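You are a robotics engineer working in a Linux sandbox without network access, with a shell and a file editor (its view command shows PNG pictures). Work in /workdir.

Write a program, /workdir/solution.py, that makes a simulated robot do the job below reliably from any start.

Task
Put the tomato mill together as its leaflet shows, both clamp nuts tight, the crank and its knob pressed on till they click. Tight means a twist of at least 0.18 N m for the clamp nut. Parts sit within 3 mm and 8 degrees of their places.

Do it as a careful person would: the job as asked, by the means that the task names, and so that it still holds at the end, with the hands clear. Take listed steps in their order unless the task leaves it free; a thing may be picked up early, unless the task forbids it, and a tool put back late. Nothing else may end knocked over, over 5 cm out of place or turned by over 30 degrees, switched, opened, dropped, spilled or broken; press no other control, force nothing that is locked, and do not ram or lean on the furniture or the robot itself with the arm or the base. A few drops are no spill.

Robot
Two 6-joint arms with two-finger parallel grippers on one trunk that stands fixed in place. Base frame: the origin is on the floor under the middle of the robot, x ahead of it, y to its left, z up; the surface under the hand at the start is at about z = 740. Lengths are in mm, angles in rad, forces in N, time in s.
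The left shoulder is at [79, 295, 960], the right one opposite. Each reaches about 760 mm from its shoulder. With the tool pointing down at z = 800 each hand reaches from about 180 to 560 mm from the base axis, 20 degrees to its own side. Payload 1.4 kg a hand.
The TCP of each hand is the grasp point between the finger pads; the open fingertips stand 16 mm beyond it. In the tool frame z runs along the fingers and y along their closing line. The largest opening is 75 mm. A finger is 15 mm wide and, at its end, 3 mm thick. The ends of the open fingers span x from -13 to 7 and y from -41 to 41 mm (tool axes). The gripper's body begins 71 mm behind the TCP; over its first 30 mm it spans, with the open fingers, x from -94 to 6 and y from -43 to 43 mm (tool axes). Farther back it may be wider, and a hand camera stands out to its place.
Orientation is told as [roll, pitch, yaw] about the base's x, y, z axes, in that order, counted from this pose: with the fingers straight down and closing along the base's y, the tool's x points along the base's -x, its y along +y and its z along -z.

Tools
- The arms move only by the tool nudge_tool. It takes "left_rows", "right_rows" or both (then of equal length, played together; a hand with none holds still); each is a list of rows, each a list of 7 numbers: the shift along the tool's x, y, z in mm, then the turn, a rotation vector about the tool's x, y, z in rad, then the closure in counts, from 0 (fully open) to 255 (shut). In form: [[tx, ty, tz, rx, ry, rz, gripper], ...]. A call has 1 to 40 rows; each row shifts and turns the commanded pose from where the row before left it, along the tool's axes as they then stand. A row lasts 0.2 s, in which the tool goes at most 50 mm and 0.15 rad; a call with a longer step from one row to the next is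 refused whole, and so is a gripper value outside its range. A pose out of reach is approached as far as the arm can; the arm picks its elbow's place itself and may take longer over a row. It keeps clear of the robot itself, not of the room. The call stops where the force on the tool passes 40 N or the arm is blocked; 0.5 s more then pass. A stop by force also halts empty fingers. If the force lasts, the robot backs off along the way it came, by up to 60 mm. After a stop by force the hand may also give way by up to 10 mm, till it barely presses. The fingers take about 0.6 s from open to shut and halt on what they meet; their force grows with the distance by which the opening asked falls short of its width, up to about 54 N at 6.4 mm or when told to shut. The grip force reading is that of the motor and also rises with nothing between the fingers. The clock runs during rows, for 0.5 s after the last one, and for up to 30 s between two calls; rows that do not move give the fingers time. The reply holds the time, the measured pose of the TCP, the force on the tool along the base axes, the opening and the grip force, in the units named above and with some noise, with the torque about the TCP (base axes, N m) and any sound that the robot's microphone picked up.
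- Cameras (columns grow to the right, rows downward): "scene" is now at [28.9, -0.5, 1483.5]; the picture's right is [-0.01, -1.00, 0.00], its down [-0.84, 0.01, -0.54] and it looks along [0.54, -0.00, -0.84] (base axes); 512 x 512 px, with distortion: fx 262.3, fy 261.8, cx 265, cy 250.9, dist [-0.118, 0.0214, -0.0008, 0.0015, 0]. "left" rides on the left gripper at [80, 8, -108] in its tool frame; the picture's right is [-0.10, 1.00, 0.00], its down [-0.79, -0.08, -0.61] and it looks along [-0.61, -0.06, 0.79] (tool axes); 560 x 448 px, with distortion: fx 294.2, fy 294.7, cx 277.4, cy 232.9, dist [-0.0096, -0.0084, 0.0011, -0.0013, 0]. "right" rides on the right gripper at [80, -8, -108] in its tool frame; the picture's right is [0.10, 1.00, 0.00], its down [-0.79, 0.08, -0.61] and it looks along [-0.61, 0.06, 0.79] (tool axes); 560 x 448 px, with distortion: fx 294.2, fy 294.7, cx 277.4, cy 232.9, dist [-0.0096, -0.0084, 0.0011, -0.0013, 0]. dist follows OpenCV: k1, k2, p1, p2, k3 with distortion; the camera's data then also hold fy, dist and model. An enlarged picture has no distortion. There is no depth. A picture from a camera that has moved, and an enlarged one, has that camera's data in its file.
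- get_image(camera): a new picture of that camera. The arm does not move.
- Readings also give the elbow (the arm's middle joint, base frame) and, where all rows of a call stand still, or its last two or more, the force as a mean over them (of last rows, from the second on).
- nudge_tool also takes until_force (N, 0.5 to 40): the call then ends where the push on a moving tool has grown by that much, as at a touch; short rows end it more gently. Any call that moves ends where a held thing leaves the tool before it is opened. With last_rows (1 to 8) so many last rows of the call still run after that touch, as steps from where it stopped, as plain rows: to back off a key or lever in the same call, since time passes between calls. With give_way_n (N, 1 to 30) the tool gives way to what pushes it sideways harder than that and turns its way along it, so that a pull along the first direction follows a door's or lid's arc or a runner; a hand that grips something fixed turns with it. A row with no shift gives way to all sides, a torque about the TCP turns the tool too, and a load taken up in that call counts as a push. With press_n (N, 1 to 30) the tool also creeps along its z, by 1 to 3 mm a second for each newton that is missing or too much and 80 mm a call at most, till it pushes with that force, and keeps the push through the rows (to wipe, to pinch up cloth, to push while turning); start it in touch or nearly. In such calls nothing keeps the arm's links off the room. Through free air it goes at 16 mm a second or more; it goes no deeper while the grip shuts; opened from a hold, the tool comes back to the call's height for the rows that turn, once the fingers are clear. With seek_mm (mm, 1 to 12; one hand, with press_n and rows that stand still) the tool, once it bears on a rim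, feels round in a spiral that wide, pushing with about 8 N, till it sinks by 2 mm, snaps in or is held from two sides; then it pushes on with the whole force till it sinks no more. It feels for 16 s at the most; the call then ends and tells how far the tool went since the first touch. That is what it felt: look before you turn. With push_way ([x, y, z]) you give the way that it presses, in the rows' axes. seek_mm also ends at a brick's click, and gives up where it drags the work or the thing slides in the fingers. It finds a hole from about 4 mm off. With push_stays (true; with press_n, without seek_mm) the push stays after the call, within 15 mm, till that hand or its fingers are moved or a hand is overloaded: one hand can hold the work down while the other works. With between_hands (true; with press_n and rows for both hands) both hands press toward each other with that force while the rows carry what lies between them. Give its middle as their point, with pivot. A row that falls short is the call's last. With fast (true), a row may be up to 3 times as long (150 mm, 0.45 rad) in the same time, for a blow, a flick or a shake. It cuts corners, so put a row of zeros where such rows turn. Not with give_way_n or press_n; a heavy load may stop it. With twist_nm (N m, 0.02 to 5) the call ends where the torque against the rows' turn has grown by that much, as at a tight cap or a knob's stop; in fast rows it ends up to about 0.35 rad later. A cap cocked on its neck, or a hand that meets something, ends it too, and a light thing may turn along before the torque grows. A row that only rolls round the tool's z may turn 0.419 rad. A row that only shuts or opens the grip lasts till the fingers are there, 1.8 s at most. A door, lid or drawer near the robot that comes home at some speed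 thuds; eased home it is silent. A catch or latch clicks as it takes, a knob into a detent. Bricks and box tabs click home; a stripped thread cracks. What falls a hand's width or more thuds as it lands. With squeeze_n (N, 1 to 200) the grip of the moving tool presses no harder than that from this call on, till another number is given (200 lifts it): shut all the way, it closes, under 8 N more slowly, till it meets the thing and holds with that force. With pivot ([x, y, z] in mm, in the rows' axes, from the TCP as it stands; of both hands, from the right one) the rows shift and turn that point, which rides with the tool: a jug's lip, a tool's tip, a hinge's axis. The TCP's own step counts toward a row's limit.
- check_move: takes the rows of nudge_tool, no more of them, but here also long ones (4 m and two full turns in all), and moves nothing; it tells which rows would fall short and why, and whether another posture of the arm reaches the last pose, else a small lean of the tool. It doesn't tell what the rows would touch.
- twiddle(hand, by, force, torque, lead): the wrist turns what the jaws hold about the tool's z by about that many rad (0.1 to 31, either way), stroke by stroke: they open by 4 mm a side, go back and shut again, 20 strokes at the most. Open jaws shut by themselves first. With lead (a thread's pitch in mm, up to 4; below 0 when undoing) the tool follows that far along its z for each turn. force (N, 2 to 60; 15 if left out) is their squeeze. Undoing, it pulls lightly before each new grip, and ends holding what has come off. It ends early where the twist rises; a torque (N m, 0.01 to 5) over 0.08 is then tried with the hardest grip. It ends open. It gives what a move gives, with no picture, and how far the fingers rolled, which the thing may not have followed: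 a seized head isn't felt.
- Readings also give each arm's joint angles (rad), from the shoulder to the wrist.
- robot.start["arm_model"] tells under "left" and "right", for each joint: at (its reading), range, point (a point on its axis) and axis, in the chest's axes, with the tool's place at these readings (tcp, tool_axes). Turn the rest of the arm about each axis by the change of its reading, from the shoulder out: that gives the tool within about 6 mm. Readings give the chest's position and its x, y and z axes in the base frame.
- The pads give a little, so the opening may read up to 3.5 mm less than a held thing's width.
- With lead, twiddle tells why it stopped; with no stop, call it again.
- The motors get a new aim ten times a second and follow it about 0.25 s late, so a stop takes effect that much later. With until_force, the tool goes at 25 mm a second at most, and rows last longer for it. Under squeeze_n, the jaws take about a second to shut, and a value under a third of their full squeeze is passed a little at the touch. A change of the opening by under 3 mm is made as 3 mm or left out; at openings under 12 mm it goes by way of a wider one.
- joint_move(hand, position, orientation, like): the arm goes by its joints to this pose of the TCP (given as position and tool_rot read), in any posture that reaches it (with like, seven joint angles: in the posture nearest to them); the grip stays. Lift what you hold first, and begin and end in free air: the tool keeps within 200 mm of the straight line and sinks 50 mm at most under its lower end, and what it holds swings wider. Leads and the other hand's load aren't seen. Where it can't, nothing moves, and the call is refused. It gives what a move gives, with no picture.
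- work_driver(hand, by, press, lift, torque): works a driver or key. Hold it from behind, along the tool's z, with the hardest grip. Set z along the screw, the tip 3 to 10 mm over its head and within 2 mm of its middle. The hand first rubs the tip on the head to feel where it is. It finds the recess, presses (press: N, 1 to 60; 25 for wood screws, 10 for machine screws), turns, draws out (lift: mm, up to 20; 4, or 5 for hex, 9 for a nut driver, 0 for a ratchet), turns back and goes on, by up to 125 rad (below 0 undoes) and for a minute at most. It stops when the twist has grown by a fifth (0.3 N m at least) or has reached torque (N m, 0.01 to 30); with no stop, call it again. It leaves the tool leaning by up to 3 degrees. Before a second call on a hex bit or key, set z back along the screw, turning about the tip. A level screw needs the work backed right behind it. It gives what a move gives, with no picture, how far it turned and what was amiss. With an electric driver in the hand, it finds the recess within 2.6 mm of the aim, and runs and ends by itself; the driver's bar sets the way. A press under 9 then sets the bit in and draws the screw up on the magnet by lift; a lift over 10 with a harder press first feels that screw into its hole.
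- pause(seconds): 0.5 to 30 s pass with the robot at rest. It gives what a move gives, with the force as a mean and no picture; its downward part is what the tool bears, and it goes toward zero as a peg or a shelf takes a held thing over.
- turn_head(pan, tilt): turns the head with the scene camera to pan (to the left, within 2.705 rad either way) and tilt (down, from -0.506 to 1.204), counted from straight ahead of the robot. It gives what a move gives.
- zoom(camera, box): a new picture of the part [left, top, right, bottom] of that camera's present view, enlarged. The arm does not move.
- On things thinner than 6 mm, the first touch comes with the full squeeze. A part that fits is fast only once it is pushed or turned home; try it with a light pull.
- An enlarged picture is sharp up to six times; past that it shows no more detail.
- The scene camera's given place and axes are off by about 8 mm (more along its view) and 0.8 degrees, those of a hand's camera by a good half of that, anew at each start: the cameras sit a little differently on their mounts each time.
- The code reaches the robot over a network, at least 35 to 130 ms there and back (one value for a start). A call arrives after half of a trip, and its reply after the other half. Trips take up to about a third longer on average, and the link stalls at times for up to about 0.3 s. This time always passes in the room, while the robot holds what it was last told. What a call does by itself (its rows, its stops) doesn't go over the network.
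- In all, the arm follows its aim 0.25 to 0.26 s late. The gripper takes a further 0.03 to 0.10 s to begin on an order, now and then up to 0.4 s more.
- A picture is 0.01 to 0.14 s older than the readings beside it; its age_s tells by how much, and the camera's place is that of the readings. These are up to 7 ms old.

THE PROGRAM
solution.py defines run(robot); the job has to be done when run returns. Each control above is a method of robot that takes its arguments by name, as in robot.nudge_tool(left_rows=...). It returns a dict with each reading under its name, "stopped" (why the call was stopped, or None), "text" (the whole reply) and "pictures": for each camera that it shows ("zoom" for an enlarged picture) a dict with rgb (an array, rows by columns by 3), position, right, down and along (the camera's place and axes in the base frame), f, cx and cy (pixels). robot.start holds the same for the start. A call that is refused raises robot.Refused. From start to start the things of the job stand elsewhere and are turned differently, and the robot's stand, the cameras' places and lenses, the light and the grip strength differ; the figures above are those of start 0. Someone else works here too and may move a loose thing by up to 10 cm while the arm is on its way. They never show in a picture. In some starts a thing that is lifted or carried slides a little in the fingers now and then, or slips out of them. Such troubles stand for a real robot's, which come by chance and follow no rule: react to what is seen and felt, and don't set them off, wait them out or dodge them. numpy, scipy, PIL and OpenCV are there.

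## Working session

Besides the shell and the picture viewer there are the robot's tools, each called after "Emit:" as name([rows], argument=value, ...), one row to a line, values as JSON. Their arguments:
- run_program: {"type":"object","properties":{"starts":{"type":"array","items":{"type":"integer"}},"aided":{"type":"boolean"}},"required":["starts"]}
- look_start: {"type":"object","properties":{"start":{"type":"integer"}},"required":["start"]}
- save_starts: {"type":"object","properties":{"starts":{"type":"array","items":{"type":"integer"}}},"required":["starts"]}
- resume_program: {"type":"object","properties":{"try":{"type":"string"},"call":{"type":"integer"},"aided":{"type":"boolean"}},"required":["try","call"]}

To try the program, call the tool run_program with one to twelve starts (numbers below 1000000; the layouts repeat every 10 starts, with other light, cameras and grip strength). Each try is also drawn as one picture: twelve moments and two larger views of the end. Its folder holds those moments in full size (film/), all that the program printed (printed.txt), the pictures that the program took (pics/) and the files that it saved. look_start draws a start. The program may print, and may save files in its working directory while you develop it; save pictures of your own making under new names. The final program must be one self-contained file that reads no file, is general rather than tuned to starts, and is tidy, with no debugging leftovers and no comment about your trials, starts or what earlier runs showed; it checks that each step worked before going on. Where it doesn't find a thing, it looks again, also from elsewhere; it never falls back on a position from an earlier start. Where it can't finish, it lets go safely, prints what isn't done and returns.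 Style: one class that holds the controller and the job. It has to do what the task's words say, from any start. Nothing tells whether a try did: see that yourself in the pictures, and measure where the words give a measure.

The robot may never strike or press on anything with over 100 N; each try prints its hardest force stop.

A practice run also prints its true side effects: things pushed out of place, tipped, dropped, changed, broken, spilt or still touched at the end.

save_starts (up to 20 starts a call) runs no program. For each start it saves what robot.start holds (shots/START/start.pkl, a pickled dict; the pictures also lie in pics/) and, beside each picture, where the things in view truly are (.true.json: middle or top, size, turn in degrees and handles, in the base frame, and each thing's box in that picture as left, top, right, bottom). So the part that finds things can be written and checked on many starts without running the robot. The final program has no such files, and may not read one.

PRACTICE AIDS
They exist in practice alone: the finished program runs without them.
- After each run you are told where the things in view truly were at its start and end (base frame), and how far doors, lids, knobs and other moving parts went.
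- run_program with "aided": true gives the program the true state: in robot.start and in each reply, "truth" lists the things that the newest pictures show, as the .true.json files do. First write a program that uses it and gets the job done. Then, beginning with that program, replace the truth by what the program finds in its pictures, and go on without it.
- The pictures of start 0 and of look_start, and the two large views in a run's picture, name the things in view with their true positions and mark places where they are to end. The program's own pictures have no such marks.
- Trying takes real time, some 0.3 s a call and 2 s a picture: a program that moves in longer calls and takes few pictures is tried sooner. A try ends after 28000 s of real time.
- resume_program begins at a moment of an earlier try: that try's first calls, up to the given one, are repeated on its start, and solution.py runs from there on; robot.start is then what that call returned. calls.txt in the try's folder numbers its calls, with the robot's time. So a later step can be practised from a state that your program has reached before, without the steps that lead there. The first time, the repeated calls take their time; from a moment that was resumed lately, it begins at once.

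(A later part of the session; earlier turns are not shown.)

```bash
cd /workdir && cat src/a_geometry.py src/b_edges.py src/c_parts.py
```

```text
"""Assembles the tomato mill with two soft arms, guided by the head camera and the hand cameras.

Lengths are in mm and poses are 4 x 4 matrices.  The "world" is the base frame as the head camera
sees it, with the table top at z = TABLE.  A part's own frame has its origin at the middle of its foot.
"""
from types import SimpleNamespace

import cv2
import numpy as np

TABLE = 740.0
HANDS = ("left", "right")
UP = np.array([0.0, 0.0, 1.0])
FINGERS_DOWN = np.diag([-1.0, 1.0, -1.0])
DEG = np.pi / 180


# ---------------------------------------------------------------- poses

def skew(v):
    return np.array([[0.0, -v[2], v[1]], [v[2], 0.0, -v[0]], [-v[1], v[0], 0.0]])


def rotation(vector):
    return cv2.Rodrigues(np.array(vector, float))[0]


def rotation_vector(matrix):
    half = np.array([matrix[2, 1] - matrix[1, 2], matrix[0, 2] - matrix[2, 0], matrix[1, 0] - matrix[0, 1]]) / 2
    sine = np.linalg.norm(half)
    return half * (np.arctan2(sine, (np.trace(matrix) - 1) / 2) / sine if sine > 1e-12 else 1.0)


def pose_of(position=(0, 0, 0), axes=np.eye(3)):
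    pose = np.eye(4)
    pose[:3, :3], pose[:3, 3] = axes, position
    return pose


def upright(position, yaw=0.0):
    return pose_of(position, rotation(UP * yaw))


def inverse(pose):
    return pose_of(-pose[:3, :3].T @ pose[:3, 3], pose[:3, :3].T)


def apply(pose, points):
    return np.asarray(points, float) @ pose[:3, :3].T + pose[:3, 3]


def shifted(pose, shift):
    return pose_of(pose[:3, 3] + shift, pose[:3, :3])


def displaced(pose, step):
    """The pose shifted by step[:3] and turned about its own origin by step[3:], both in outer axes."""
    return pose_of(pose[:3, 3] + step[:3], rotation(step[3:6]) @ pose[:3, :3])


def step_between(start, end):
    return np.r_[end[:3, 3] - start[:3, 3], rotation_vector(end[:3, :3] @ start[:3, :3].T)]


def yaw_of(pose):
    return np.arctan2(pose[1, 0], pose[0, 0])


def lean_of(pose):
    return np.arccos(np.clip(pose[2, 2], -1, 1))


def wrapped(angle, period=2 * np.pi):
    return (angle + period / 2) % period - period / 2


def tool_axes(yaw, tilt=0.0):
    """Fingers down, the camera looking toward yaw, and the fingertips swung that way by tilt."""
    return rotation(UP * yaw) @ rotation([0, -tilt, 0]) @ FINGERS_DOWN


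def unit(vectors):
    return vectors / np.maximum(np.linalg.norm(vectors, axis=-1, keepdims=True), 1e-12)


# ---------------------------------------------------------------- arm kinematics

JOINTS = [0, 1, 3, 4, 5, 6]
# What is learnt of each arm: joint offsets, a displacement of the tool and one of the shoulder.
ARM_SPREAD = np.r_[[2.5 * DEG] * 6, [5] * 3, [1.0 * DEG] * 3, [10] * 3, [0.7 * DEG] * 3]


def make_chain(model, chest):
    """The six joints of robot.start["arm_model"], in the base frame."""
    return SimpleNamespace(
        axes=unit(np.array(model["axis"], float)[JOINTS]) @ chest[:3, :3].T,
        points=apply(chest, np.array(model["point"])[JOINTS]),
        angles=np.array(model["at"], float)[JOINTS],
        limits=np.array(model["range"], float)[JOINTS],
        tool=chest @ pose_of(model["tcp"], nearest_rotation(np.array(model["tool_axes"]).T)))


def nearest_rotation(matrix):
    left, _, right = np.linalg.svd(matrix)
    return left @ right


def forward(chain, angles):
    """The tool's pose at these joint angles, and its Jacobian."""
    turn, shift = np.eye(3), np.zeros(3)
    axes, points = np.empty((6, 3)), np.empty((6, 3))
    for k in range(6):
        axes[k], points[k] = turn @ chain.axes[k], turn @ chain.points[k] + shift
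        turn = turn @ rotation(chain.axes[k] * (angles[k] - chain.angles[k]))
        shift = points[k] - turn @ chain.points[k]
    pose = pose_of(shift, turn) @ chain.tool
    return pose, np.vstack([np.cross(axes, pose[:3, 3] - points).T, axes.T])


def true_forward(chain, errors, angles):
    """Where the tool truly is at these joint readings, and the Jacobian of that by the arm's errors."""
    pose, jacobian = forward(chain, angles + errors[:6])
    pose = pose @ pose_of(errors[6:9], rotation(errors[9:12]))
    shoulder = pose_of(chain.points[0])
    pose = displaced(shoulder, errors[12:]) @ inverse(shoulder) @ pose
    by_tool, by_shoulder = np.zeros((6, 6)), np.eye(6)
    by_tool[:3, :3] = by_tool[3:, 3:] = pose[:3, :3]
    by_shoulder[:3, 3:] = -skew(pose[:3, 3] - chain.points[0])
    return pose, np.hstack([jacobian, by_tool, by_shoulder])


def rough_joints(chain, tools):
    """Joint angles for a stack of tool poses, in closed form; the elbow is left straight where out of reach."""
    base, shoulder, elbow, wrist, knuckle, roll = chain.points
    crossing = roll + chain.axes[5] * ((knuckle - roll) @ chain.axes[5])
    upper, fore, drop = (np.linalg.norm(v) for v in (elbow - shoulder, wrist - elbow, crossing - wrist))
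    straight = chain.angles[2] - np.arccos(unit(elbow - shoulder) @ unit(wrist - elbow))
    away = (tools @ np.r_[apply(inverse(chain.tool), crossing), 1])[..., :3] - base
    out, along, sense = unit(away * (1, 1, 0)), tools[..., :3, 2], np.sign(chain.axes[0][2])
    pitch = np.arctan2((along * out).sum(-1), -along[..., 2])
    ahead = out * np.cos(pitch)[..., None] + UP * np.sin(pitch)[..., None]
    far = (away * out).sum(-1) - np.linalg.norm((shoulder - base)[:2]) - drop * np.sin(pitch)
    high = away[..., 2] + base[2] - shoulder[2] + drop * np.cos(pitch)
    bend = np.arccos(np.clip((far ** 2 + high ** 2 - upper ** 2 - fore ** 2) / (2 * upper * fore), -1, 1))
    lift = np.arctan2(far, high) - np.arctan2(fore * np.sin(bend), upper + fore * np.cos(bend))
    return np.stack([
        sense * np.arctan2(out[..., 1], out[..., 0]), lift, bend + straight, np.pi - pitch - lift - bend - straight,
        np.pi / 2 - sense * np.arcsin(np.clip((along * np.cross(UP, out)).sum(-1), -1, 1)),
        -sense * np.arctan2(-(ahead * tools[..., :3, 1]).sum(-1), -(ahead * tools[..., :3, 0]).sum(-1))], -1)


def solve_joints(chain, goal, angles=None, errors=None):
    """Joint readings that bring the tool (as read, or with errors: truly) to the goal, or None."""
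    if angles is None:
        angles = np.maximum(rough_joints(chain, goal), [-np.pi, -np.pi, 0.6, -np.pi, -np.pi, -np.pi])
    for _ in range(25):
        pose, jacobian = forward(chain, angles) if errors is None else true_forward(chain, errors, angles)
        miss = step_between(pose, goal)
        if np.abs(miss[:3]).max() < 0.005 and np.abs(miss[3:]).max() < 2e-5:
            return angles
        change = np.linalg.lstsq(jacobian[:, :6], miss, rcond=None)[0]
        angles = angles + change * min(1.0, 0.5 / np.abs(change).max())
        if angles[2] < 0.26:
            break
    return None


# ---------------------------------------------------------------- cameras

def camera_pose(picture):
    axes = np.array([picture["right"], picture["down"], picture["along"]], float).T
    return pose_of(picture["position"], nearest_rotation(axes))


def make_view(picture, pose):
    """A picture with its lens and its camera's pose; `clear` marks the pixels that may be used."""
    rgb = np.asarray(picture["rgb"], np.float32)
    return SimpleNamespace(
        rgb=rgb, pose=pose, clear=np.ones(rgb.shape[:2], np.float32), cache={},
        focal=np.array([picture["f"], picture.get("fy", picture["f"])], float),
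        centre=np.array([picture["cx"], picture["cy"]], float),
        distortion=np.array(picture.get("dist", np.zeros(5)), float))


def project(view, points):
    local = (np.asarray(points, float) - view.pose[:3, 3]) @ view.pose[:3, :3]
    flat = local[..., :2] / np.maximum(local[..., 2:], 1.0)
    if view.distortion.any():
        k1, k2, p1, p2, k3 = view.distortion
        x, y = flat[..., 0], flat[..., 1]
        r2 = np.minimum(x * x + y * y, 3.0)
        gain = 1 + r2 * (k1 + r2 * (k2 + r2 * k3))
        flat = np.stack([x * gain + 2 * p1 * x * y + p2 * (r2 + 2 * x * x),
                         y * gain + 2 * p2 * x * y + p1 * (r2 + 2 * y * y)], -1)
    return flat * view.focal + view.centre


def on_level(view, pixels, height):
    """The points at this height that the pixels look at."""
    pixels = np.asarray(pixels, float)
    flat = cv2.undistortPoints(((pixels - view.centre) / view.focal).reshape(-1, 1, 2), np.eye(3), view.distortion)
    rays = np.c_[flat[:, 0], np.ones(len(flat))] @ view.pose[:3, :3].T
    points = view.pose[:3, 3] + rays * (height - view.pose[2, 3]) / rays[:, 2:]
    return points.reshape(pixels.shape[:-1] + (3,))


def box_around(view, points, size):
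    """The box of a picture of this size (rows, columns) to enlarge for seeing these points."""
    size, pixels = np.array(size[::-1]), project(view, points)
    low, high = np.clip(pixels.min(0), 0, size), np.clip(pixels.max(0), 0, size)
    half = size * max(((high - low) / size).max(), 1 / 5) / 2
    middle = np.clip((low + high) / 2, half, size - half)
    return [int(round(edge)) for edge in np.r_[middle - half, middle + half]]


def sample(image, pixels, border=cv2.BORDER_CONSTANT):
    grid = np.asarray(pixels, np.float32)
    values = cv2.remap(image, grid.reshape(len(grid), -1, 2), None, cv2.INTER_LINEAR, borderMode=border)
    return values.reshape(grid.shape[:-1] + image.shape[2:])


def blurred(image, sigma):
    return cv2.GaussianBlur(image, (0, 0), sigma)


def pixels_per_mm(view, point):
    return view.focal[0] / max((point - view.pose[:3, 3]) @ view.pose[:3, 2], 1.0)


def redness(rgb):
    return (rgb[..., 0] - rgb[..., 1]) / (rgb[..., 0] + rgb[..., 1] + 20)


def mosaic(views):
    """One view made of overlapping enlargements taken from the same place."""
    focal = min(view.focal[0] for view in views)
    low = np.min([-view.centre / view.focal for view in views], 0) * focal
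    high = np.max([(view.clear.shape[::-1] - view.centre) / view.focal for view in views], 0) * focal
    grid = np.stack(np.meshgrid(np.arange(low[0], high[0]), np.arange(low[1], high[1])), -1) / focal
    total, weight = np.zeros(grid.shape[:2] + (3,), np.float32), np.zeros(grid.shape[:2], np.float32)
    for view in views:
        pixels = grid * view.focal + view.centre
        inside = np.pad(np.ones(np.array(view.clear.shape) - 4, np.uint8), 2)
        share = sample(cv2.distanceTransform(inside, cv2.DIST_C, 3), pixels)
        total += sample(view.rgb, pixels) * share[..., None]
        weight += share
    whole = make_view({"rgb": total / np.maximum(weight, 1e-6)[..., None], "f": focal, "cx": -low[0], "cy": -low[1]},
                      views[0].pose)
    whole.clear = (weight > 4).astype(np.float32)
    return whole


# ---------------------------------------------------------------- outlines and their fit to a picture

def path(corners, spacing=2.0, closed=False):
    """Points along a chain of straight edges, each with its direction: rows of six numbers."""
    corners = np.array(list(corners) + list(corners[:1]) * closed, float)
    run = np.r_[0, np.cumsum(np.linalg.norm(np.diff(corners, axis=0), axis=1))]
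    count = max(2, int(round(run[-1] / spacing)))
    at = (np.arange(count) + 0.5) * run[-1] / count
    edge = np.searchsorted(run, at) - 1
    direction = unit(np.diff(corners, axis=0))[edge]
    return np.hstack([corners[edge] + direction * (at - run[edge])[:, None], direction])


def ring(radius, z, x=0.0, count=None):
    """Points on a level circle, whose radius may be a function of the angle."""
    count = count or int(np.clip(radius * 3 + 12, 16, 100))

    def at(angle):
        r = radius(angle) if callable(radius) else radius
        return np.c_[x + r * np.cos(angle), r * np.sin(angle), np.full(count, z)]

    angles = (np.arange(count) + 0.5) * 2 * np.pi / count
    return np.hstack([at(angles), unit(at(angles + 1e-3) - at(angles - 1e-3))])


def hexagon(radius, z, spacing=1.0):
    return path([(radius * np.cos(a), radius * np.sin(a), z) for a in np.arange(6) * 60 * DEG], spacing, True)


def rectangle(x0, x1, half_width, z, spacing=2.0):
    return path([(x0, -half_width, z), (x1, -half_width, z), (x1, half_width, z), (x0, half_width, z)], spacing, True)


def rounded(z, radius, side=1):
    """The profile of an upper edge (or, with side -1, a lower one) that is rounded off."""
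    return [(radius * (np.cos(a) - 1), z + side * radius * (np.sin(a) - 1)) for a in np.linspace(0, np.pi / 2, 13)]


def shape(edges=(), posts=(), rims=(), solids=()):
    """What shows of a thing.

    edges: sharp edges.  posts: upright cylinders (x, radius, z0, z1), seen by their two sides.
    rims: bodies seen by their silhouettes, each as its ground plan (anticlockwise) and its profile of (outward, z).
    solids: what hides edges, as (z0, z1, test of x and y).
    """
    return SimpleNamespace(edges=list(edges), posts=list(posts), rims=list(rims), solids=list(solids))


def joined(*shapes):
    return shape(*(sum((getattr(s, kind) for s in shapes), []) for kind in ("edges", "posts", "rims", "solids")))


def tube(radius, z0, z1, x=0.0, bore=-1.0):
    return z0, z1, lambda u, v: np.abs(np.hypot(u - x, v) - (radius + bore) / 2) < (radius - bore) / 2 - 0.15


def slab(x0, x1, half_width, z0, z1):
    return z0, z1, lambda u, v: (u > x0 + 0.15) & (u < x1 - 0.15) & (np.abs(v) < half_width - 0.15)


def hidden(solids, points, eye):
    """Which points one of the solids hides from an eye above them."""
    result = np.zeros(len(points), bool)
    slope = (eye - points)[:, :2] / np.maximum(eye[2] - points[:, 2:], 1.0)
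    for z0, z1, inside in solids:
        rise = np.linspace(z0, z1, int((z1 - z0) / 2) + 2)[None, :] - points[:, 2:]
        passes = inside(points[:, :1] + slope[:, :1] * rise, points[:, 1:2] + slope[:, 1:] * rise)
        result |= (passes & (rise > 0.3)).any(1)
    return result


def outline(form, pose, eye, covers=()):
    """World points and directions of the edges that the eye sees; covers are (shape, pose) in front."""
    local = apply(inverse(pose), eye)
    rows = list(form.edges)
    for x, radius, z0, z1 in form.posts:
        away = np.hypot(local[0] - x, local[1])
        if away > 0.12 * local[2]:
            for angle in np.arctan2(local[1], local[0] - x) + np.array([-1, 1]) * np.arccos(min(radius / away, 1)):
                foot = np.array([x + radius * np.cos(angle), radius * np.sin(angle), 0])
                rows.append(path([foot + UP * z0, foot + UP * z1], max(1.0, (z1 - z0) / 20)))
    for plan, profile in form.rims:
        profile, outward = np.array(profile, float), np.cross(plan[:, 3:], UP)
        beyond = ((plan[:, :3] - local) * outward).sum(1)[:, None] + profile[:, 0]
        widest = profile[np.arctan2(beyond, local[2] - profile[:, 1]).argmax(1)]
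        rows.append(np.c_[plan[:, :2] + outward[:, :2] * widest[:, :1], widest[:, 1], plan[:, 3:]])
    rows = np.vstack(rows)
    points = apply(pose, rows[:, :3])
    seen = ~hidden(form.solids, rows[:, :3], local)
    for cover, cover_pose in covers:
        seen &= ~hidden(cover.solids, apply(inverse(cover_pose), points), apply(inverse(cover_pose), eye))
    return points[seen], rows[seen, 3:] @ pose[:3, :3].T


def in_picture(view, points, directions):
    """Pixels of edge points, and the edges' normals in the picture."""
    pixels = project(view, points)
    along = unit(project(view, points + 0.1 * directions) - pixels)
    return pixels, along[:, ::-1] * [1, -1]


def edge_image(view):
    """Smoothed brightness and redness, and the slope that noise alone gives them."""
    if "edges" not in view.cache:
        bright = blurred(view.rgb.mean(2), 1.0)
        red = blurred(np.maximum(redness(blurred(view.rgb, 0.7)) - 0.08, 0), 0.8)
        image = np.dstack([22 * np.sqrt(bright + 8), 220 * red])
        slopes = [cv2.Sobel(image, -1, *order, scale=1 / 8) for order in ((1, 0), (0, 1))]
        size = np.sqrt((slopes[0] ** 2 + slopes[1] ** 2).sum(2))[view.clear > 0.5]
        view.cache["edges"] = image, slopes, max(float(np.percentile(size, 40)) if size.size else 1.0, 0.2)
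    return view.cache["edges"]


def direction_field(view, sigma):
    """Per pixel, the doubled angle of the edge there, as a vector that is long where the edge is plain."""
    sigma = round(max(sigma, 0.5) * 2) / 2
    if sigma not in view.cache:
        _, (gx, gy), noise = edge_image(view)
        energy = (gx * gx + gy * gy).sum(2)
        scale = view.clear / (0.4 * energy + blurred(energy, 2.0) + (3 * noise) ** 2)
        field = np.dstack([(gx * gx - gy * gy).sum(2) * scale, (2 * gx * gy).sum(2) * scale])
        view.cache[sigma] = blurred(field, sigma) * float(np.hypot(1, sigma / 1.3))
    return view.cache[sigma]


def match_grid(view, form, pose, reach, step, covers=()):
    """How well the outline meets edges at each level shift within reach: the shifts and their scores."""
    ticks = np.arange(-int(reach / step), int(reach / step) + 1) * step
    shifts = np.stack(np.meshgrid(ticks, ticks, indexing="ij"), -1).reshape(-1, 2)
    points, directions = outline(form, pose, view.pose[:3, 3], covers)
    if len(points) < 5:
        return shifts, np.zeros(len(shifts))
    pixels, normals = in_picture(view, points, directions)
    flow = np.stack([project(view, points + axis) - pixels for axis in np.eye(3)[:2]]).astype(np.float32)
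    spots = (shifts.astype(np.float32) @ flow.reshape(2, -1)).reshape(len(shifts), -1, 2) + pixels.astype(np.float32)
    field = direction_field(view, 0.5 * step * pixels_per_mm(view, points.mean(0)))
    doubled = np.c_[normals[:, 0] ** 2 - normals[:, 1] ** 2, 2 * normals[:, 0] * normals[:, 1]].astype(np.float32)
    return shifts, sample(field, spots).reshape(len(shifts), -1) @ doubled.ravel() / len(points)


def best_match(view, form, pose, reach, turns=(0.0,), covers=()):
    """The level shift and the turn about its own axis at which a thing's outline meets the most edges."""
    step = max(1.5 / pixels_per_mm(view, pose[:3, 3]), reach / 25)
    best, best_score = pose, -1.0
    for turn in turns:
        turned = pose @ upright((0, 0, 0), turn)
        shifts, scores = match_grid(view, form, turned, reach, step, covers)
        if scores.max() > best_score:
            best, best_score = shifted(turned, np.r_[shifts[scores.argmax()], 0]), scores.max()
    return best, best_score


def edges_across(view, pixels, normals, reach):
    """Along each normal: where edges of that direction cross it (in pixels), and how plain they are."""
    _, (gx, gy), noise = edge_image(view)
    ticks = np.arange(-reach - 0.5, reach + 0.6, 0.5)
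    along = normals[:, ::-1] * [-1, 1]
    spots = pixels[:, None] + ticks[None, :, None] * normals[:, None]
    sx, sy = (sum(sample(g, spots + side * along[:, None]) for side in (-2, 0, 2)) / 3 for g in (gx, gy))
    across = np.linalg.norm(sx * normals[:, None, :1] + sy * normals[:, None, 1:], axis=2)
    aside = np.linalg.norm(sx * along[:, None, :1] + sy * along[:, None, 1:], axis=2)[:, 1:-1]
    before, here, after = across[:, :-2], across[:, 1:-1], across[:, 2:]
    peak = (here >= before) & (here > after) & (here > 1.5 * noise) & (here > 2.2 * aside)
    places = ticks[1:-1] + 0.25 * np.clip((after - before) / np.maximum(2 * here - before - after, 1e-6), -1, 1)
    return places, peak * here ** 2 / (here ** 2 + (3 * noise) ** 2), here


def refine(view, form, pose, spread, covers=(), slack=1.0):
    """Draws an outline onto the picture's edges; spread tells how far each of the six freedoms may be off.

    Gives the pose, the share of the outline that lies on edges, the number of its points in sight and the
    covariance of the pose.
    """
    start, spread = pose, np.maximum(np.array(spread, float), 1e-6)
    scale = pixels_per_mm(view, pose[:3, 3])
    fine = max(0.7, 0.16 * scale)
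    for width in np.geomspace(max(slack * scale, 1.5 * fine), fine, 5):
        points, directions = outline(form, pose, view.pose[:3, 3], covers)
        pixels, normals = in_picture(view, points, directions)
        seen = sample(view.clear, pixels) > 0.99 if len(points) else np.zeros(0, bool)
        if seen.sum() < 8:
            return SimpleNamespace(pose=start, share=0.0, count=0, covariance=np.diag(spread ** 2))
        points, pixels, normals = points[seen], pixels[seen], normals[seen]
        by_shift = np.stack([((project(view, points + 0.1 * axis) - pixels) * normals).sum(1) * 10
                             for axis in np.eye(3)], 1)
        jacobian = np.hstack([by_shift, np.cross(points - pose[:3, 3], by_shift)])
        places, plain, steep = edges_across(view, pixels, normals, np.ceil(3.5 * width))
        step, so_far = np.zeros(6), step_between(start, pose)
        for _ in range(4):
            near = plain * np.exp(-0.5 * ((places - (jacobian @ step)[:, None]) / width) ** 2)
            pull = near * np.sqrt(steep)
            aim = (pull * places).sum(1) / (pull.sum(1) + 1e-9)
            weight = near.sum(1) / (near.sum(1) + 0.3) / (1.5 * width) ** 2
            information = jacobian.T @ (jacobian * weight[:, None]) + np.diag(spread ** -2)
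            step = np.linalg.solve(information, jacobian.T @ (weight * aim) - so_far / spread ** 2)
        pose = displaced(pose, step)
    return SimpleNamespace(pose=pose, share=float(near.max(1).mean()), count=len(points),
                           covariance=np.linalg.inv(information))


# ---------------------------------------------------------------- the mill's parts and the fingers

STUD = 97.0     # from the bowl's axis to each stud
CRANK_ARM = 56.0


def knurled(radius, z):
    return ring(lambda a: radius - 0.85 * np.clip(1 - (wrapped(a, 45 * DEG) / (10.7 * DEG)) ** 2, 0, 1), z, count=64)


def blade(start):
    def at(radius, share):
        angle = (start + 140 * share) * DEG
        return radius * np.cos(angle), radius * np.sin(angle), 2 + 20.3 * share ** 1.9

    return [path([at(12, 0), at(45, 0)]), path([at(12, 1), at(45, 1)]),
            path([at(46, share) for share in np.linspace(0, 1, 30)], 2.5)]


def tab(side):
    plan = path([(side * x, side * y, 0) for x, y in ((88, -13), (110, -13), (110, 13), (88, 13))])
    return shape([ring(2, 130, side * STUD)], [(side * STUD, 2.8, 113, 128)],
                 [(plan, rounded(108, 0.7, -1) + rounded(112, 0.7))],
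                 [tube(2.8, 112, 129, side * STUD), slab(side * STUD - 12.6, side * STUD + 12.6, 12.6, 108.5, 111.5)])


def fingers(width, tool):
    """The fingers and their slide as a cover: something that hides edges."""
    solids = [slab(-10, 94, 50, 62, 66)]
    for z in range(-16, 64, 8):
        back, thick = 8 + 0.85 * (z + 24), np.interp(z + 8, (-16, 12, 40, 64), (3.5, 8.5, 20.5, 33))
        solids.append((z, z + 8, lambda u, v, back=back, thick=thick:
                       (u > -8) & (u < back) & (np.abs(np.abs(v) - (width + thick) / 2 - 0.5) < thick / 2)))
    return shape(solids=solids), tool @ pose_of(axes=FINGERS_DOWN)


def finger_edges(width):
    edges = []
    for side in (-1, 1):
        for corners, spacing in (([(6.5, 2.07, 15), (6.5, 6.9, -12), (6.5, 18.6, -40)], 2.0),
                                 ([(6.5, 0.6, 14.45), (6.5, 1.6, 14.45)], 0.17),
                                 ([(5, 0, 16), (-6.2, 0, 16), (-36, 0, -24)], 2.0)):
            edges.append(path([(x, side * (width / 2 + out), z) for x, out, z in corners], spacing))
    return shape(edges)


def kind(round_part, rest=shape(), stand_in=shape(), **facts):
    """round_part looks the same however the thing is turned; in a search, stand_in takes the place of the rest.

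    period: the turn in degrees after which it looks the same again; keyed: whether that turn matters in the mill.
    bulk: upright cylinders (x, y, radius, top) that enclose it.  plain: the least match that counts as seeing it.
    width, grip: its width in the fingers, and the height of their tips above its foot.
    tilt: how far the tool may lean while fitting it.  seat: the height of its foot in the finished mill.
    entry: how far above its seat it first meets what takes it.
    """
    facts = {"period": 0, "keyed": False, **facts, "bulk": np.array(facts["bulk"], float)}
    return SimpleNamespace(core=joined(round_part, stand_in), form=joined(round_part, rest),
                           height=facts["bulk"][:, 3].max(), **facts)


KINDS = {
    "bowl": kind(
        shape([ring(87.05, 109.8), ring(85.25, 111), ring(43.85, 43), ring(50.8, 43)],
              solids=[tube(r + 2.4, z, z + 1, bore=r) for z in range(48, 109, 2) for r in [51.6 + (z - 47) * 0.54]]),
        joined(tab(-1), tab(1)),
        period=180, plain=0.28, width=26, grip=104,
        bulk=[(x, y, 10, top) for r, top in ((79, 111), (66, 85)) for x, y in ring(r, 0, count=30)[:, :2]]
        + [(x, 0, radius, top) for x in (-STUD, STUD) for radius, top in ((18, 112), (4, 130))]
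        + [(0, y, 13, 112) for y in range(100, 181, 16)]),
    "disc": kind(
        shape([ring(49.9, 3), ring(4.5, 23)], [(0, 6, 4, 20)], solids=[tube(6, 3, 20.5), tube(50, 0, 2.8)]),
        plain=0.48, width=12, grip=9, tilt=20, seat=43, entry=6, bulk=[(0, 0, 50, 3), (0, 0, 6, 23)]),
    "paddle": kind(
        shape([ring(10.95, 25)], [(0, 5, 30, 82), (0, 11, 14, 24), (0, 4.7, 84, 94)],
              solids=[tube(5, 25, 83), tube(4.3, 83, 94.5), tube(11, 0, 24.8)]),
        shape(blade(0) + blade(180) + [hexagon(3.57, 97)]), shape([ring(3.3, 97)]),
        period=180, keyed=True, plain=0.44, width=10, grip=62, tilt=45, seat=46, entry=20,
        bulk=[(0, 0, 46, 22), (0, 0, 6, 97)]),
    "bar": kind(
        shape([ring(8.1, 4.7)]),
        shape([rectangle(-110, 110, 14, 4.7, 4.0), ring(3.6, 4.7, -STUD), ring(3.6, 4.7, STUD)],
              solids=[(0, 4.7, lambda u, v: (np.abs(u) < 110) & (np.abs(v) < 13.9) & (np.hypot(u, v) > 8.2)
                       & (np.hypot(np.abs(u) - STUD, v) > 3.7))]),
        period=180, keyed=True, plain=0.5, width=28, grip=-5, tilt=45, seat=112.5, entry=30.5,
        bulk=[(x, 0, 17, 5) for x in range(-96, 97, 16)]),
    "bush": kind(
        shape([ring(12, 17), ring(5.47, 17), ring(12, 8), ring(7.75, 0)], [(0, 12, 8, 17)],
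              solids=[tube(12, 8, 17, bore=5.5), tube(7.75, 0, 8, bore=5.5)]),
        plain=0.65, width=24, grip=9, tilt=20, seat=109.5, entry=33.5, bulk=[(0, 0, 12, 17)]),
    "nut": kind(
        shape([ring(3.25, 15)], solids=[tube(13.2, 5.1, 14), tube(12.2, 14, 14.8)]),
        shape([knurled(13, 15), knurled(13.97, 14), knurled(13.97, 5)]), shape([ring(13.6, 14), ring(13.6, 5)]),
        period=45, plain=0.6, width=27.5, grip=3.5, tilt=0, seat=117.5, entry=12.5, bulk=[(0, 0, 14, 15)]),
    "crank": kind(
        shape([], [(0, 11, 7, 13)], [(ring(10.95, 0), [(0, 0)] + rounded(16, 2))], [tube(10.7, 0.5, 15)]),
        shape([hexagon(5.15, 16), ring(3, 27, CRANK_ARM)], [(CRANK_ARM, 4, 7, 24)],
              [(path([(12, -8, 0), (66, -8, 0), (66, 8, 0), (12, 8, 0)]), rounded(0, 1.5, -1) + rounded(6, 1.5))],
              [slab(0, 65.6, 7.6, 1, 5), tube(4, 5, 24.5, CRANK_ARM)]), shape([ring(4.7, 16)]),
        period=360, keyed=True, plain=0.47, width=21, grip=6.5, tilt=15, seat=129, entry=14,
        bulk=[(0, 0, 11, 16), (CRANK_ARM, 0, 4, 27)] + [(x, 0, 10, 6) for x in range(16, 61, 11)]),
    "knob": kind(
        shape([ring(10.95, 0)], [(0, 10.95, 1, 20)], [(ring(13.9, 0), [(-3, 22), (0, 28.2)] + rounded(40, 5.9))],
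              [tube(10.9, 0, 22), tube(13.4, 28, 35)]),
        plain=0.56, width=28, grip=21, tilt=15, seat=135, entry=21, bulk=[(0, 0, 14, 40)]),
}
```

```bash
cd /workdir && cat src/d_finding.py src/e_calibration.py src/f_planning.py src/m_robot.py
```

```text
# ---------------------------------------------------------------- finding the parts

BAR_REST = 12.0     # the bar lies on two wooden blocks


def candidates(view, form, height, area, count):
    """The places within the area (x0, x1, y0, y1) where an outline meets the most edges."""
    x0, x1, y0, y1 = area
    places, scores = [], []
    for x in np.arange(x0 + 45, x1 + 45, 90):
        for y in np.arange(y0 + 45, y1 + 45, 90):
            shifts, score = match_grid(view, form, upright((x, y, height)), 45, 1.5)
            places.append(shifts + (x, y))
            scores.append(score)
    places, scores = np.vstack(places), np.concatenate(scores)
    for _ in range(count):
        place = places[scores.argmax()]
        scores[np.abs(places - place).max(1) < 8] = -np.inf
        yield upright(np.r_[place, height])


def colour_at(view, pose, points):
    return np.median(sample(view.rgb, project(view, apply(pose, points[:, :3]))), 0)


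def colours_fit(view, name, pose):
    """Tells the small round parts from each other and from the food on the white board."""
    if name not in ("nut", "knob", "bush"):
        return True
    top, middle = (colour_at(view, pose, ring(radius, KINDS[name].height)) for radius in (8.5, 1))
    if (redness(top) > 0.11) == (name == "bush") or (middle[0] < 0.65 * top[0]) == (name == "knob"):
        return False
    if "table" not in view.cache:
        view.cache["table"] = np.median(view.rgb[view.clear > 0.5][::7])
    return name != "knob" or colour_at(view, pose, ring(26, 0)).mean() < 1.5 * view.cache["table"]


def turns_of(name):
    part = KINDS[name]
    return np.arange(0, max(part.period, 1), {"bar": 1, "bowl": 1.5, "crank": 2}.get(name, 5)) * DEG


def turns_within(part, degrees):
    """The turns to try for a part whose own turn is roughly known; a nut's never is."""
    degrees = degrees if part.period > 90 else part.period / 2
    return np.arange(-degrees, degrees + 1, 1.5) * DEG


def find(view, name, area, height=TABLE):
    """Likely poses of a part that stands at this height within the area, as (score, pose), the best first."""
    part, found = KINDS[name], []
    for pose in candidates(view, part.core, height, area, 4 if name in ("bowl", "disc") else 25):
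        if colours_fit(view, name, pose):
            pose, _ = best_match(view, part.form, pose, 2.5, turns_of(name))
            pose = refine(view, part.form, pose, [2, 2, 0, 0, 0, 3 * DEG * bool(part.period)], slack=1.5).pose
            found.append((best_match(view, part.form, pose, 0)[1], pose))
    return sorted(found, key=lambda entry: -entry[0])


def with_handle_left(view, pose):
    """The bowl's pose, turned so that its y axis points along the red handle."""
    handle = path([(0, 115, 108), (0, 180, 108)])
    return max((pose, pose @ upright((0, 0, 0), np.pi)), key=lambda p: redness(colour_at(view, p, handle)))


# ---------------------------------------------------------------- calibration on the table's grain

MAP_CORNER = np.array([190.0, -470.0])
MAP_POINTS = np.dstack([np.mgrid[:570, :900].transpose(1, 2, 0) + MAP_CORNER, np.full((570, 900), TABLE)])
HEAD_SPREAD = np.r_[[10] * 3, [0.8 * DEG] * 3]
PLAY_SPREAD = np.r_[[0.5] * 3, [0.12 * DEG] * 3]     # what one picture's pose may differ from the arm's model


def table_grain(view, covers=()):
    """The fine pattern of the bare table as seen from above, a pixel to the mm, and where it is known."""
    smooth = blurred(view.rgb, 1.5)
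    grey = np.log(smooth.mean(2) + 5)
    tint = (smooth[..., 0] - smooth[..., 2]) / (smooth.sum(2) + 10)
    slope = np.hypot(cv2.Sobel(grey, -1, 1, 0), cv2.Sobel(grey, -1, 0, 1)) / 8
    pixels = project(view, MAP_POINTS)
    coarse = MAP_POINTS[3::6, 3::6]
    free = (view.pose[2, 3] - TABLE > 0.5 * np.linalg.norm(coarse - view.pose[:3, 3], axis=2)).ravel()
    for cover, pose in covers:
        free &= ~hidden(cover.solids, apply(inverse(pose), coarse.reshape(-1, 3)), apply(inverse(pose), view.pose[:3, 3]))
    even = cv2.erode(((slope < 0.02) * view.clear).astype(np.float32), np.ones((7, 7)), borderValue=0)
    known = (sample(even, pixels) > 0.99) & np.kron(free.reshape(coarse.shape[:2]), np.ones((6, 6), bool))
    middle = known & (np.abs(MAP_POINTS[..., 1]) < 260) & (MAP_POINTS[..., 0] > 230)
    grey, tint = sample(grey, pixels), sample(blurred(tint, 1.5), pixels)
    if middle.any():
        known &= (np.abs(tint - np.median(tint[middle])) < 0.04) & (np.abs(grey - np.median(grey[middle]) + 0.15) < 0.55)
    known = cv2.erode(known.astype(np.float32), np.ones((3, 3)))

    def mean_around(image, sigma):
        return blurred(image * known, sigma) / (blurred(known, sigma) + 1e-3)

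    grain = sample(blurred(np.log(view.rgb.mean(2) + 5), 0.7), pixels)
    grain -= grain.max()
    grain = mean_around(grain, 1.3) - mean_around(grain, 5)
    return np.clip(grain - mean_around(grain, 5), -0.03, 0.03) * known, known


def grain_matches(seen, chart, reach):
    """Patches of one view of the grain that are found again in the chart: their places in both."""
    half = 20
    size = 2 * half + 1
    usable = np.minimum(cv2.blur(seen[1], (size, size)), cv2.blur(chart[1], (size, size))) > 0.7
    margin, pairs = half + reach, []
    for i in range(margin, usable.shape[0] - margin, 16):
        for j in range(margin, usable.shape[1] - margin, 16):
            if usable[i, j]:
                score = cv2.matchTemplate(chart[0][i - margin:i + margin + 1, j - margin:j + margin + 1],
                                          seen[0][i - half:i + half + 1, j - half:j + half + 1], cv2.TM_CCOEFF_NORMED)
                a, b = np.unravel_index(score.argmax(), score.shape)
                if score[a, b] > 0.4 and min(a, b) > 0 and max(a, b) < 2 * reach:
                    fine = [(s[2] - s[0]) / (4 * s[1] - 2 * s[0] - 2 * s[2] + 1e-9)
                            for s in (score[a - 1:a + 2, b], score[a, b - 1:b + 2])]
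                    pairs.append([MAP_POINTS[i, j], MAP_POINTS[i + a - reach, j + b - reach] + np.r_[fine, 0]])
    pairs = np.array(pairs).reshape(-1, 2, 3)
    if len(pairs) >= 12:
        warp, agree = cv2.findHomography(pairs[:, 0, :2], pairs[:, 1, :2], cv2.RANSAC, 1.5, maxIters=5000)
        if warp is not None and agree.sum() >= 12:
            pairs = pairs[agree.ravel() > 0][::int(agree.sum() / 50) + 1]
            pairs[:, 1, :2] = cv2.perspectiveTransform(pairs[None, :, 0, :2], warp)[0]
            return pairs
    return pairs[:0]


def on_table(view, pixels, pivot):
    """Where pixels meet the table, and how that changes as the camera is displaced about the pivot."""
    points = on_level(view, pixels, TABLE)
    rays = points - view.pose[:3, 3]
    along_table = np.concatenate([np.tile(np.eye(2), (len(rays), 1, 1)), -rays[:, :2, None] / rays[:, 2:, None]], 2)
    turned = np.cross((points - pivot)[:, None], along_table)
    return points[:, :2].ravel(), np.concatenate([along_table, turned], 2).reshape(-1, 6)


def lens_at(view, pose):
    return SimpleNamespace(focal=view.focal, centre=view.centre, distortion=view.distortion, pose=pose)


def adjust(head, arms, sightings):
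    """Corrects the head camera and the arms so that all cameras see the table's grain in the same places.

    A sighting holds the pixels of the same spots in a hand's picture and in the head's.
    """
    size = len(ARM_SPREAD)
    spread = np.r_[HEAD_SPREAD, np.tile(ARM_SPREAD, len(arms))]
    state = np.concatenate([head.errors] + [arm.errors for arm in arms])
    for width in (30, 10, 3, 1, 0.6, 0.6):
        information, pull, plays = np.diag(spread ** -2), -state / spread ** 2, []
        above = lens_at(head.first_view, displaced(head.given, state[:6]))
        for sighting in sightings:
            arm = arms[sighting.hand]
            columns = np.r_[:6, 6 + size * sighting.hand:6 + size * (sighting.hand + 1)]
            tool, by_errors = true_forward(arm.chain, state[columns[6:]], sighting.angles)
            tool = displaced(tool, sighting.play)
            near, by_tool = on_table(lens_at(sighting.lens, tool @ arm.mount), sighting.pixels, tool[:3, 3])
            far, by_head = on_table(above, sighting.head_pixels, above.pose[:3, 3])
            miss = far - near
            weight = 1 / (1 + (miss / width) ** 2) / 0.7 ** 2
            jacobian = np.hstack([by_tool, -by_head, by_tool @ by_errors])
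            block, push = jacobian.T @ (jacobian * weight[:, None]), jacobian.T @ (weight * miss)
            own = np.linalg.inv(block[:6, :6] + np.diag(PLAY_SPREAD ** -2))
            alone, coupling = own @ (push[:6] - sighting.play / PLAY_SPREAD ** 2), own @ block[:6, 6:]
            information[np.ix_(columns, columns)] += block[6:, 6:] - block[6:, :6] @ coupling
            pull[columns] += push[6:] - block[6:, :6] @ alone
            plays.append((sighting, alone, coupling, columns))
            sighting.miss = float(np.median(np.abs(miss)))
        change = np.linalg.solve(information, pull)
        state = state + change
        for sighting, alone, coupling, columns in plays:
            sighting.play = sighting.play + alone - coupling @ change[columns]
    head.errors = state[:6]
    for k, arm in enumerate(arms):
        arm.errors = state[6 + size * k:6 + size * (k + 1)]


def true_mount(views, given_mount, width):
    """Where a hand's camera truly sits on the tool, from where its views show the open fingers."""
    form, steps = finger_edges(width), []
    for view in views:
        view = SimpleNamespace(**{**vars(view), "pose": given_mount, "cache": {}})
        pose, _ = max((best_match(view, form, pose_of((0, 0, z)), 14) for z in range(-12, 13, 3)), key=lambda m: m[1])
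        for _ in range(2):
            pose = refine(view, form, pose_of(pose[:3, 3]), [4] * 3 + [0.5 * DEG] * 3, slack=1.5).pose
        steps.append(step_between(np.eye(4), pose))
    return inverse(displaced(np.eye(4), np.median(steps, 0))) @ given_mount


# ---------------------------------------------------------------- reach and room

LEAST_ELBOW = 0.78      # a straighter arm doesn't follow its readings
GAPE = 22.0             # how much wider than a part the fingers come down over it


def hand_spheres(width):
    """Spheres (x, y, z, radius) in the tool's frame that enclose fingers, gripper and camera."""
    spheres = [(87, 0, -117, 28), (55, 0, -118, 14), (25, 0, -118, 14), (-44, 0, -125, 38), (-44, 0, -160, 38)]
    spheres += [(x, y, -82, 19) for x in (-10, -33, -56, -79) for y in (-30, 0, 30)]
    for z, back, radius in ((13, -6, 3), (5, -12, 4), (-5, -20, 5), (-20, -30, 7), (-38, -42, 10), (-56, -56, 14)):
        spheres += [(x, side * (width / 2 + radius * 0.8), z, radius)
                    for x in np.linspace(7 - radius, back, 4) for side in (-1, 1)]
    return np.array(spheres, float)


def part_spheres(part, hold):
    """Spheres round the underside of a part that has this pose in the tool's frame."""
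    points = np.vstack([ring(radius - 3, 3, count=12)[:, :3] + (x, y, 0) for x, y, radius, _ in part.bulk])
    return np.c_[apply(hold, points), np.full(len(points), 3.0)]


def bulk_at(part, pose):
    """The part's enclosing cylinders in the world."""
    return np.c_[apply(pose, part.bulk[:, :3] * (1, 1, 0))[:, :2], part.bulk[:, 2], part.bulk[:, 3] + pose[2, 3]]


def clearance(tools, spheres, obstacles):
    """For each of a stack of tool poses, the least gap between the spheres and the obstacles."""
    gaps = []
    for tool in tools:
        centres = apply(tool, spheres[:, :3])
        aside = np.linalg.norm(centres[:, None, :2] - obstacles[:, :2], axis=2) - obstacles[:, 2]
        above = centres[:, 2:] - obstacles[:, 3]
        gap = np.where((aside > 0) & (above > 0), np.hypot(aside, above), np.maximum(aside, above)).min(1)
        gap = np.minimum(gap, np.maximum(centres[:, 0] - 160, centres[:, 2] - 900))     # the robot's own plate
        gap[0] = min(gap[0], centres[0, 2] - TABLE - 15)                                # the camera over the table
        gaps.append((gap - spheres[:, 3]).min())
    return np.array(gaps)


def level_gap(bulk, obstacles):
    """The least gap between two sets of cylinders as seen from above."""
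    return (np.linalg.norm(bulk[:, None, :2] - obstacles[:, :2], axis=2) - bulk[:, 2:3] - obstacles[:, 2]).min()


def joint_room(arm, tools):
    """For a stack of true tool poses, how far (rad) the nearest joint is from its limit."""
    shoulder = pose_of(arm.chain.points[0])
    plain = shoulder @ inverse(displaced(shoulder, arm.errors[12:])) @ tools @ pose_of(-arm.errors[6:9])
    angles = rough_joints(arm.chain, plain)
    low, high = arm.chain.limits.T + np.abs(arm.errors[:6]) * [[1], [-1]] + [[0.06], [-0.06]]
    low[2] = LEAST_ELBOW
    return np.minimum(angles - low, high - angles).min(-1)


def grasp_at(part, place, yaw, tilt):
    """The tool's pose for gripping a part whose foot is at this place."""
    axes, ahead = tool_axes(yaw, tilt), 5 * np.clip(tilt / (25 * DEG), -1, 1)
    tip = place + UP * (part.grip + (6.5 - abs(ahead)) * abs(np.sin(tilt)))
    return pose_of(tip - axes @ (ahead, 0, 16), axes)


def raised(tools, height):
    return tools + np.outer([0, 0, height, 0], [0, 0, 0, 1])


def grasp_costs(arm, tools, rise, spheres, obstacles):
    """How awkward each of these grasps is, coming down on it from `rise` above; infinite if it can't be."""
    room = np.minimum(joint_room(arm, tools), joint_room(arm, raised(tools, rise)))
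    costs, able = np.full(len(tools), np.inf), np.flatnonzero(room > 0)
    gaps = clearance(tools[able], spheres, obstacles)
    roll = rough_joints(arm.chain, tools[able])[:, 5]
    costs[able] = np.where(gaps > 5, 4 * roll ** 2 + 30 * np.maximum(0.2 - room[able], 0) + np.maximum(20 - gaps, 0), np.inf)
    return costs


def drawn_in(arm, tool):
    """The pose itself, or the nearest one toward the shoulder that the arm can take."""
    inward = unit((arm.chain.points[0] - tool[:3, 3]) * (1, 1, 0))
    for k in range(25):
        pose = displaced(tool, np.r_[3 * k * inward, k * DEG * np.cross(UP, inward)])
        if joint_room(arm, pose) > 0:
            break
    return pose


def joint_route(chain, stations, pace=34.0):
    """Postures, one a row, that lead through these ones with the joints turning evenly."""
    route = []
    for start, end in zip(stations, stations[1:]):
        poses = [forward(chain, posture)[0] for posture in np.linspace(start, end, 7)]
        steps = np.array([step_between(a, b) for a, b in zip(poses, poses[1:])])
        longest = max(np.linalg.norm(steps[:, :3], axis=1).max(), 280 * np.linalg.norm(steps[:, 3:], axis=1).max())
        route += list(np.linspace(start, end, int(6 * longest / pace) + 2)[1:])
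    return route


# ---------------------------------------------------------------- the robot and its job

WORK_PLACE = upright((400, 0, TABLE), -90 * DEG)    # here each hand reaches one stud from straight above
SEARCH_AREA = (225, 720, -470, 380)


class MillAssembler:
    """The controller of both arms, and the job.  A step that has failed raises RuntimeError."""

    def __init__(self, robot):
        self.robot = robot
        self.reading = robot.start
        self.head = SimpleNamespace(errors=np.zeros(6), first_view=None, given=None, bare=None)
        self.sightings = []
        self.things = {name: SimpleNamespace(name=name, kind=name.split()[0], part=KINDS[name.split()[0]],
                                             pose=None, in_bowl=None, hold=None)
                       for name in ("bowl", "disc", "paddle", "bar", "bush", "nut 1", "nut 2", "crank", "knob")}
        self.bowl = self.things["bowl"]
        self.blocks = np.zeros((0, 4))
        chest = pose_of(self.reading["chest position"], nearest_rotation(np.array(self.reading["chest axes"]).T))
        self.arms = []
        for name, side in zip(HANDS, (1, -1)):
            arm = SimpleNamespace(name=name, side=side, errors=np.zeros(len(ARM_SPREAD)), closure=0, held=None,
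                                  parked=False, chain=make_chain(self.reading["arm_model"][name], chest))
            arm.aim = self.read_pose(arm)
            arm.mount = arm.given_mount = inverse(arm.aim) @ camera_pose(self.reading["pictures"][name])
            self.arms.append(arm)

    # ------------------------------------------------------------ readings

    def read(self, arm, what):
        return np.array(self.reading[f"{arm.name}_{what}"], float)

    def read_pose(self, arm):
        roll, pitch, yaw = self.read(arm, "tool_rot")
        axes = rotation([0, 0, yaw]) @ rotation([0, pitch, 0]) @ rotation([roll, 0, 0]) @ FINGERS_DOWN
        return pose_of(self.read(arm, "position"), axes)

    def angles(self, arm, read_pose=None):
        """The joint angles, taken from the pose as read, which is steadier than their own readings."""
        rough = self.read(arm, "joint angles")[JOINTS]
        fine = solve_joints(arm.chain, self.read_pose(arm) if read_pose is None else read_pose, rough)
        return rough if fine is None else fine

    def tool(self, arm, read_pose=None):
        """Where the tool truly is."""
        return true_forward(arm.chain, arm.errors, self.angles(arm, read_pose))[0]

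    def width(self, arm):
        return float(self.read(arm, "gripper_width"))

    # ------------------------------------------------------------ moving

    def posture(self, arm, tool):
        angles = solve_joints(arm.chain, tool, errors=arm.errors)
        if angles is None:
            raise RuntimeError(f"the {arm.name} hand can't reach {tool[:3, 3].round()}")
        return angles

    def send(self, arm, postures, **options):
        """Aims the joints at these postures, one a row.  Tells whether all rows were played."""
        arm.parked = False
        for first in range(0, len(postures), 40):
            rows, aim = [], arm.aim
            for posture in postures[first:first + 40]:
                pose = forward(arm.chain, posture)[0]
                step, aim = inverse(aim) @ pose, pose
                rows.append(np.r_[step[:3, 3], rotation_vector(step[:3, :3])].round(6).tolist() + [arm.closure])
            self.reading = self.robot.nudge_tool(**{f"{arm.name}_rows": rows}, **options)
            arm.aim = self.read_pose(arm) if self.reading["stopped"] else aim
            if self.reading["stopped"]:
                return False
        return True

    def set_fingers(self, arm, width, **options):
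        arm.closure = int(round(255 * np.clip(1 - width / 75, 0, 1)))
        self.reading = self.robot.nudge_tool(**{f"{arm.name}_rows": [[0] * 6 + [arm.closure]]}, **options)

    def glide(self, arm, goal, pace=12.0, gain=1.0, **options):
        """Moves the aim in a straight line by as much as the tool is off the goal."""
        aim, step = self.tool(arm, arm.aim), gain * step_between(self.tool(arm), goal)
        count = int(max(np.linalg.norm(step[:3]), 150 * np.linalg.norm(step[3:])) / pace) + 1
        return self.send(arm, [self.posture(arm, displaced(aim, step * (k + 1) / count)) for k in range(count)], **options)

    def settle(self, arm, goal, within=0.7, tries=5):
        """Works off what the joints' friction has left of the way to the goal."""
        for _ in range(tries):
            miss = step_between(self.tool(arm), goal)
            if np.linalg.norm(miss[:3]) < within:
                break
            self.glide(arm, goal, gain=min(0.9, 4 / np.linalg.norm(miss[:3])))

    def obstacles(self, *without):
        """Cylinders round all that stands on the table, but for the things named."""
        return np.vstack([self.blocks, [(0, 0, 1, 0)]] + [
            bulk_at(thing.part, thing.pose) for thing in self.things.values()
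            if thing.pose is not None and thing.hold is None and thing.name not in without])

    def travel(self, arm, goal):
        """Takes the hand to the goal through free air, over whatever stands in the way."""
        start = self.tool(arm, arm.aim)
        spheres, obstacles = hand_spheres(self.width(arm)), self.obstacles()
        if arm.held:
            spheres = np.vstack([spheres, part_spheres(arm.held.part, arm.held.hold)])
        wanted = min(22.0, *(clearance([start, goal], spheres, obstacles) - 2))
        for height in (0, 850, 890, 930, 970, 1010):
            over = [drawn_in(arm, raised(end, height - end[2, 3])) for end in (start, goal) if end[2, 3] < height]
            route = joint_route(arm.chain, [self.posture(arm, pose) for pose in [start, *over, goal]])
            tools = [true_forward(arm.chain, arm.errors, posture)[0] for posture in route]
            if clearance(tools, spheres, obstacles).min() >= wanted:
                break
        before = route[-2] if len(route) > 1 else self.angles(arm, arm.aim)
        route[-1:] = [before + share * (route[-1] - before) for share in (0.65, 0.92, 1.0)]
        if not self.send(arm, route):
            raise RuntimeError(f"the {arm.name} hand was stopped on its way: {self.reading['stopped']}")

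    def park(self, arm):
        """Takes the hand aside, out of the other's way and out of the head's view."""
        if not arm.parked:
            self.travel(arm, pose_of((250, 450 * arm.side, 1000), tool_axes(30 * DEG * arm.side)))
            arm.parked = True

    def other(self, arm):
        return self.arms[arm is self.arms[0]]
```

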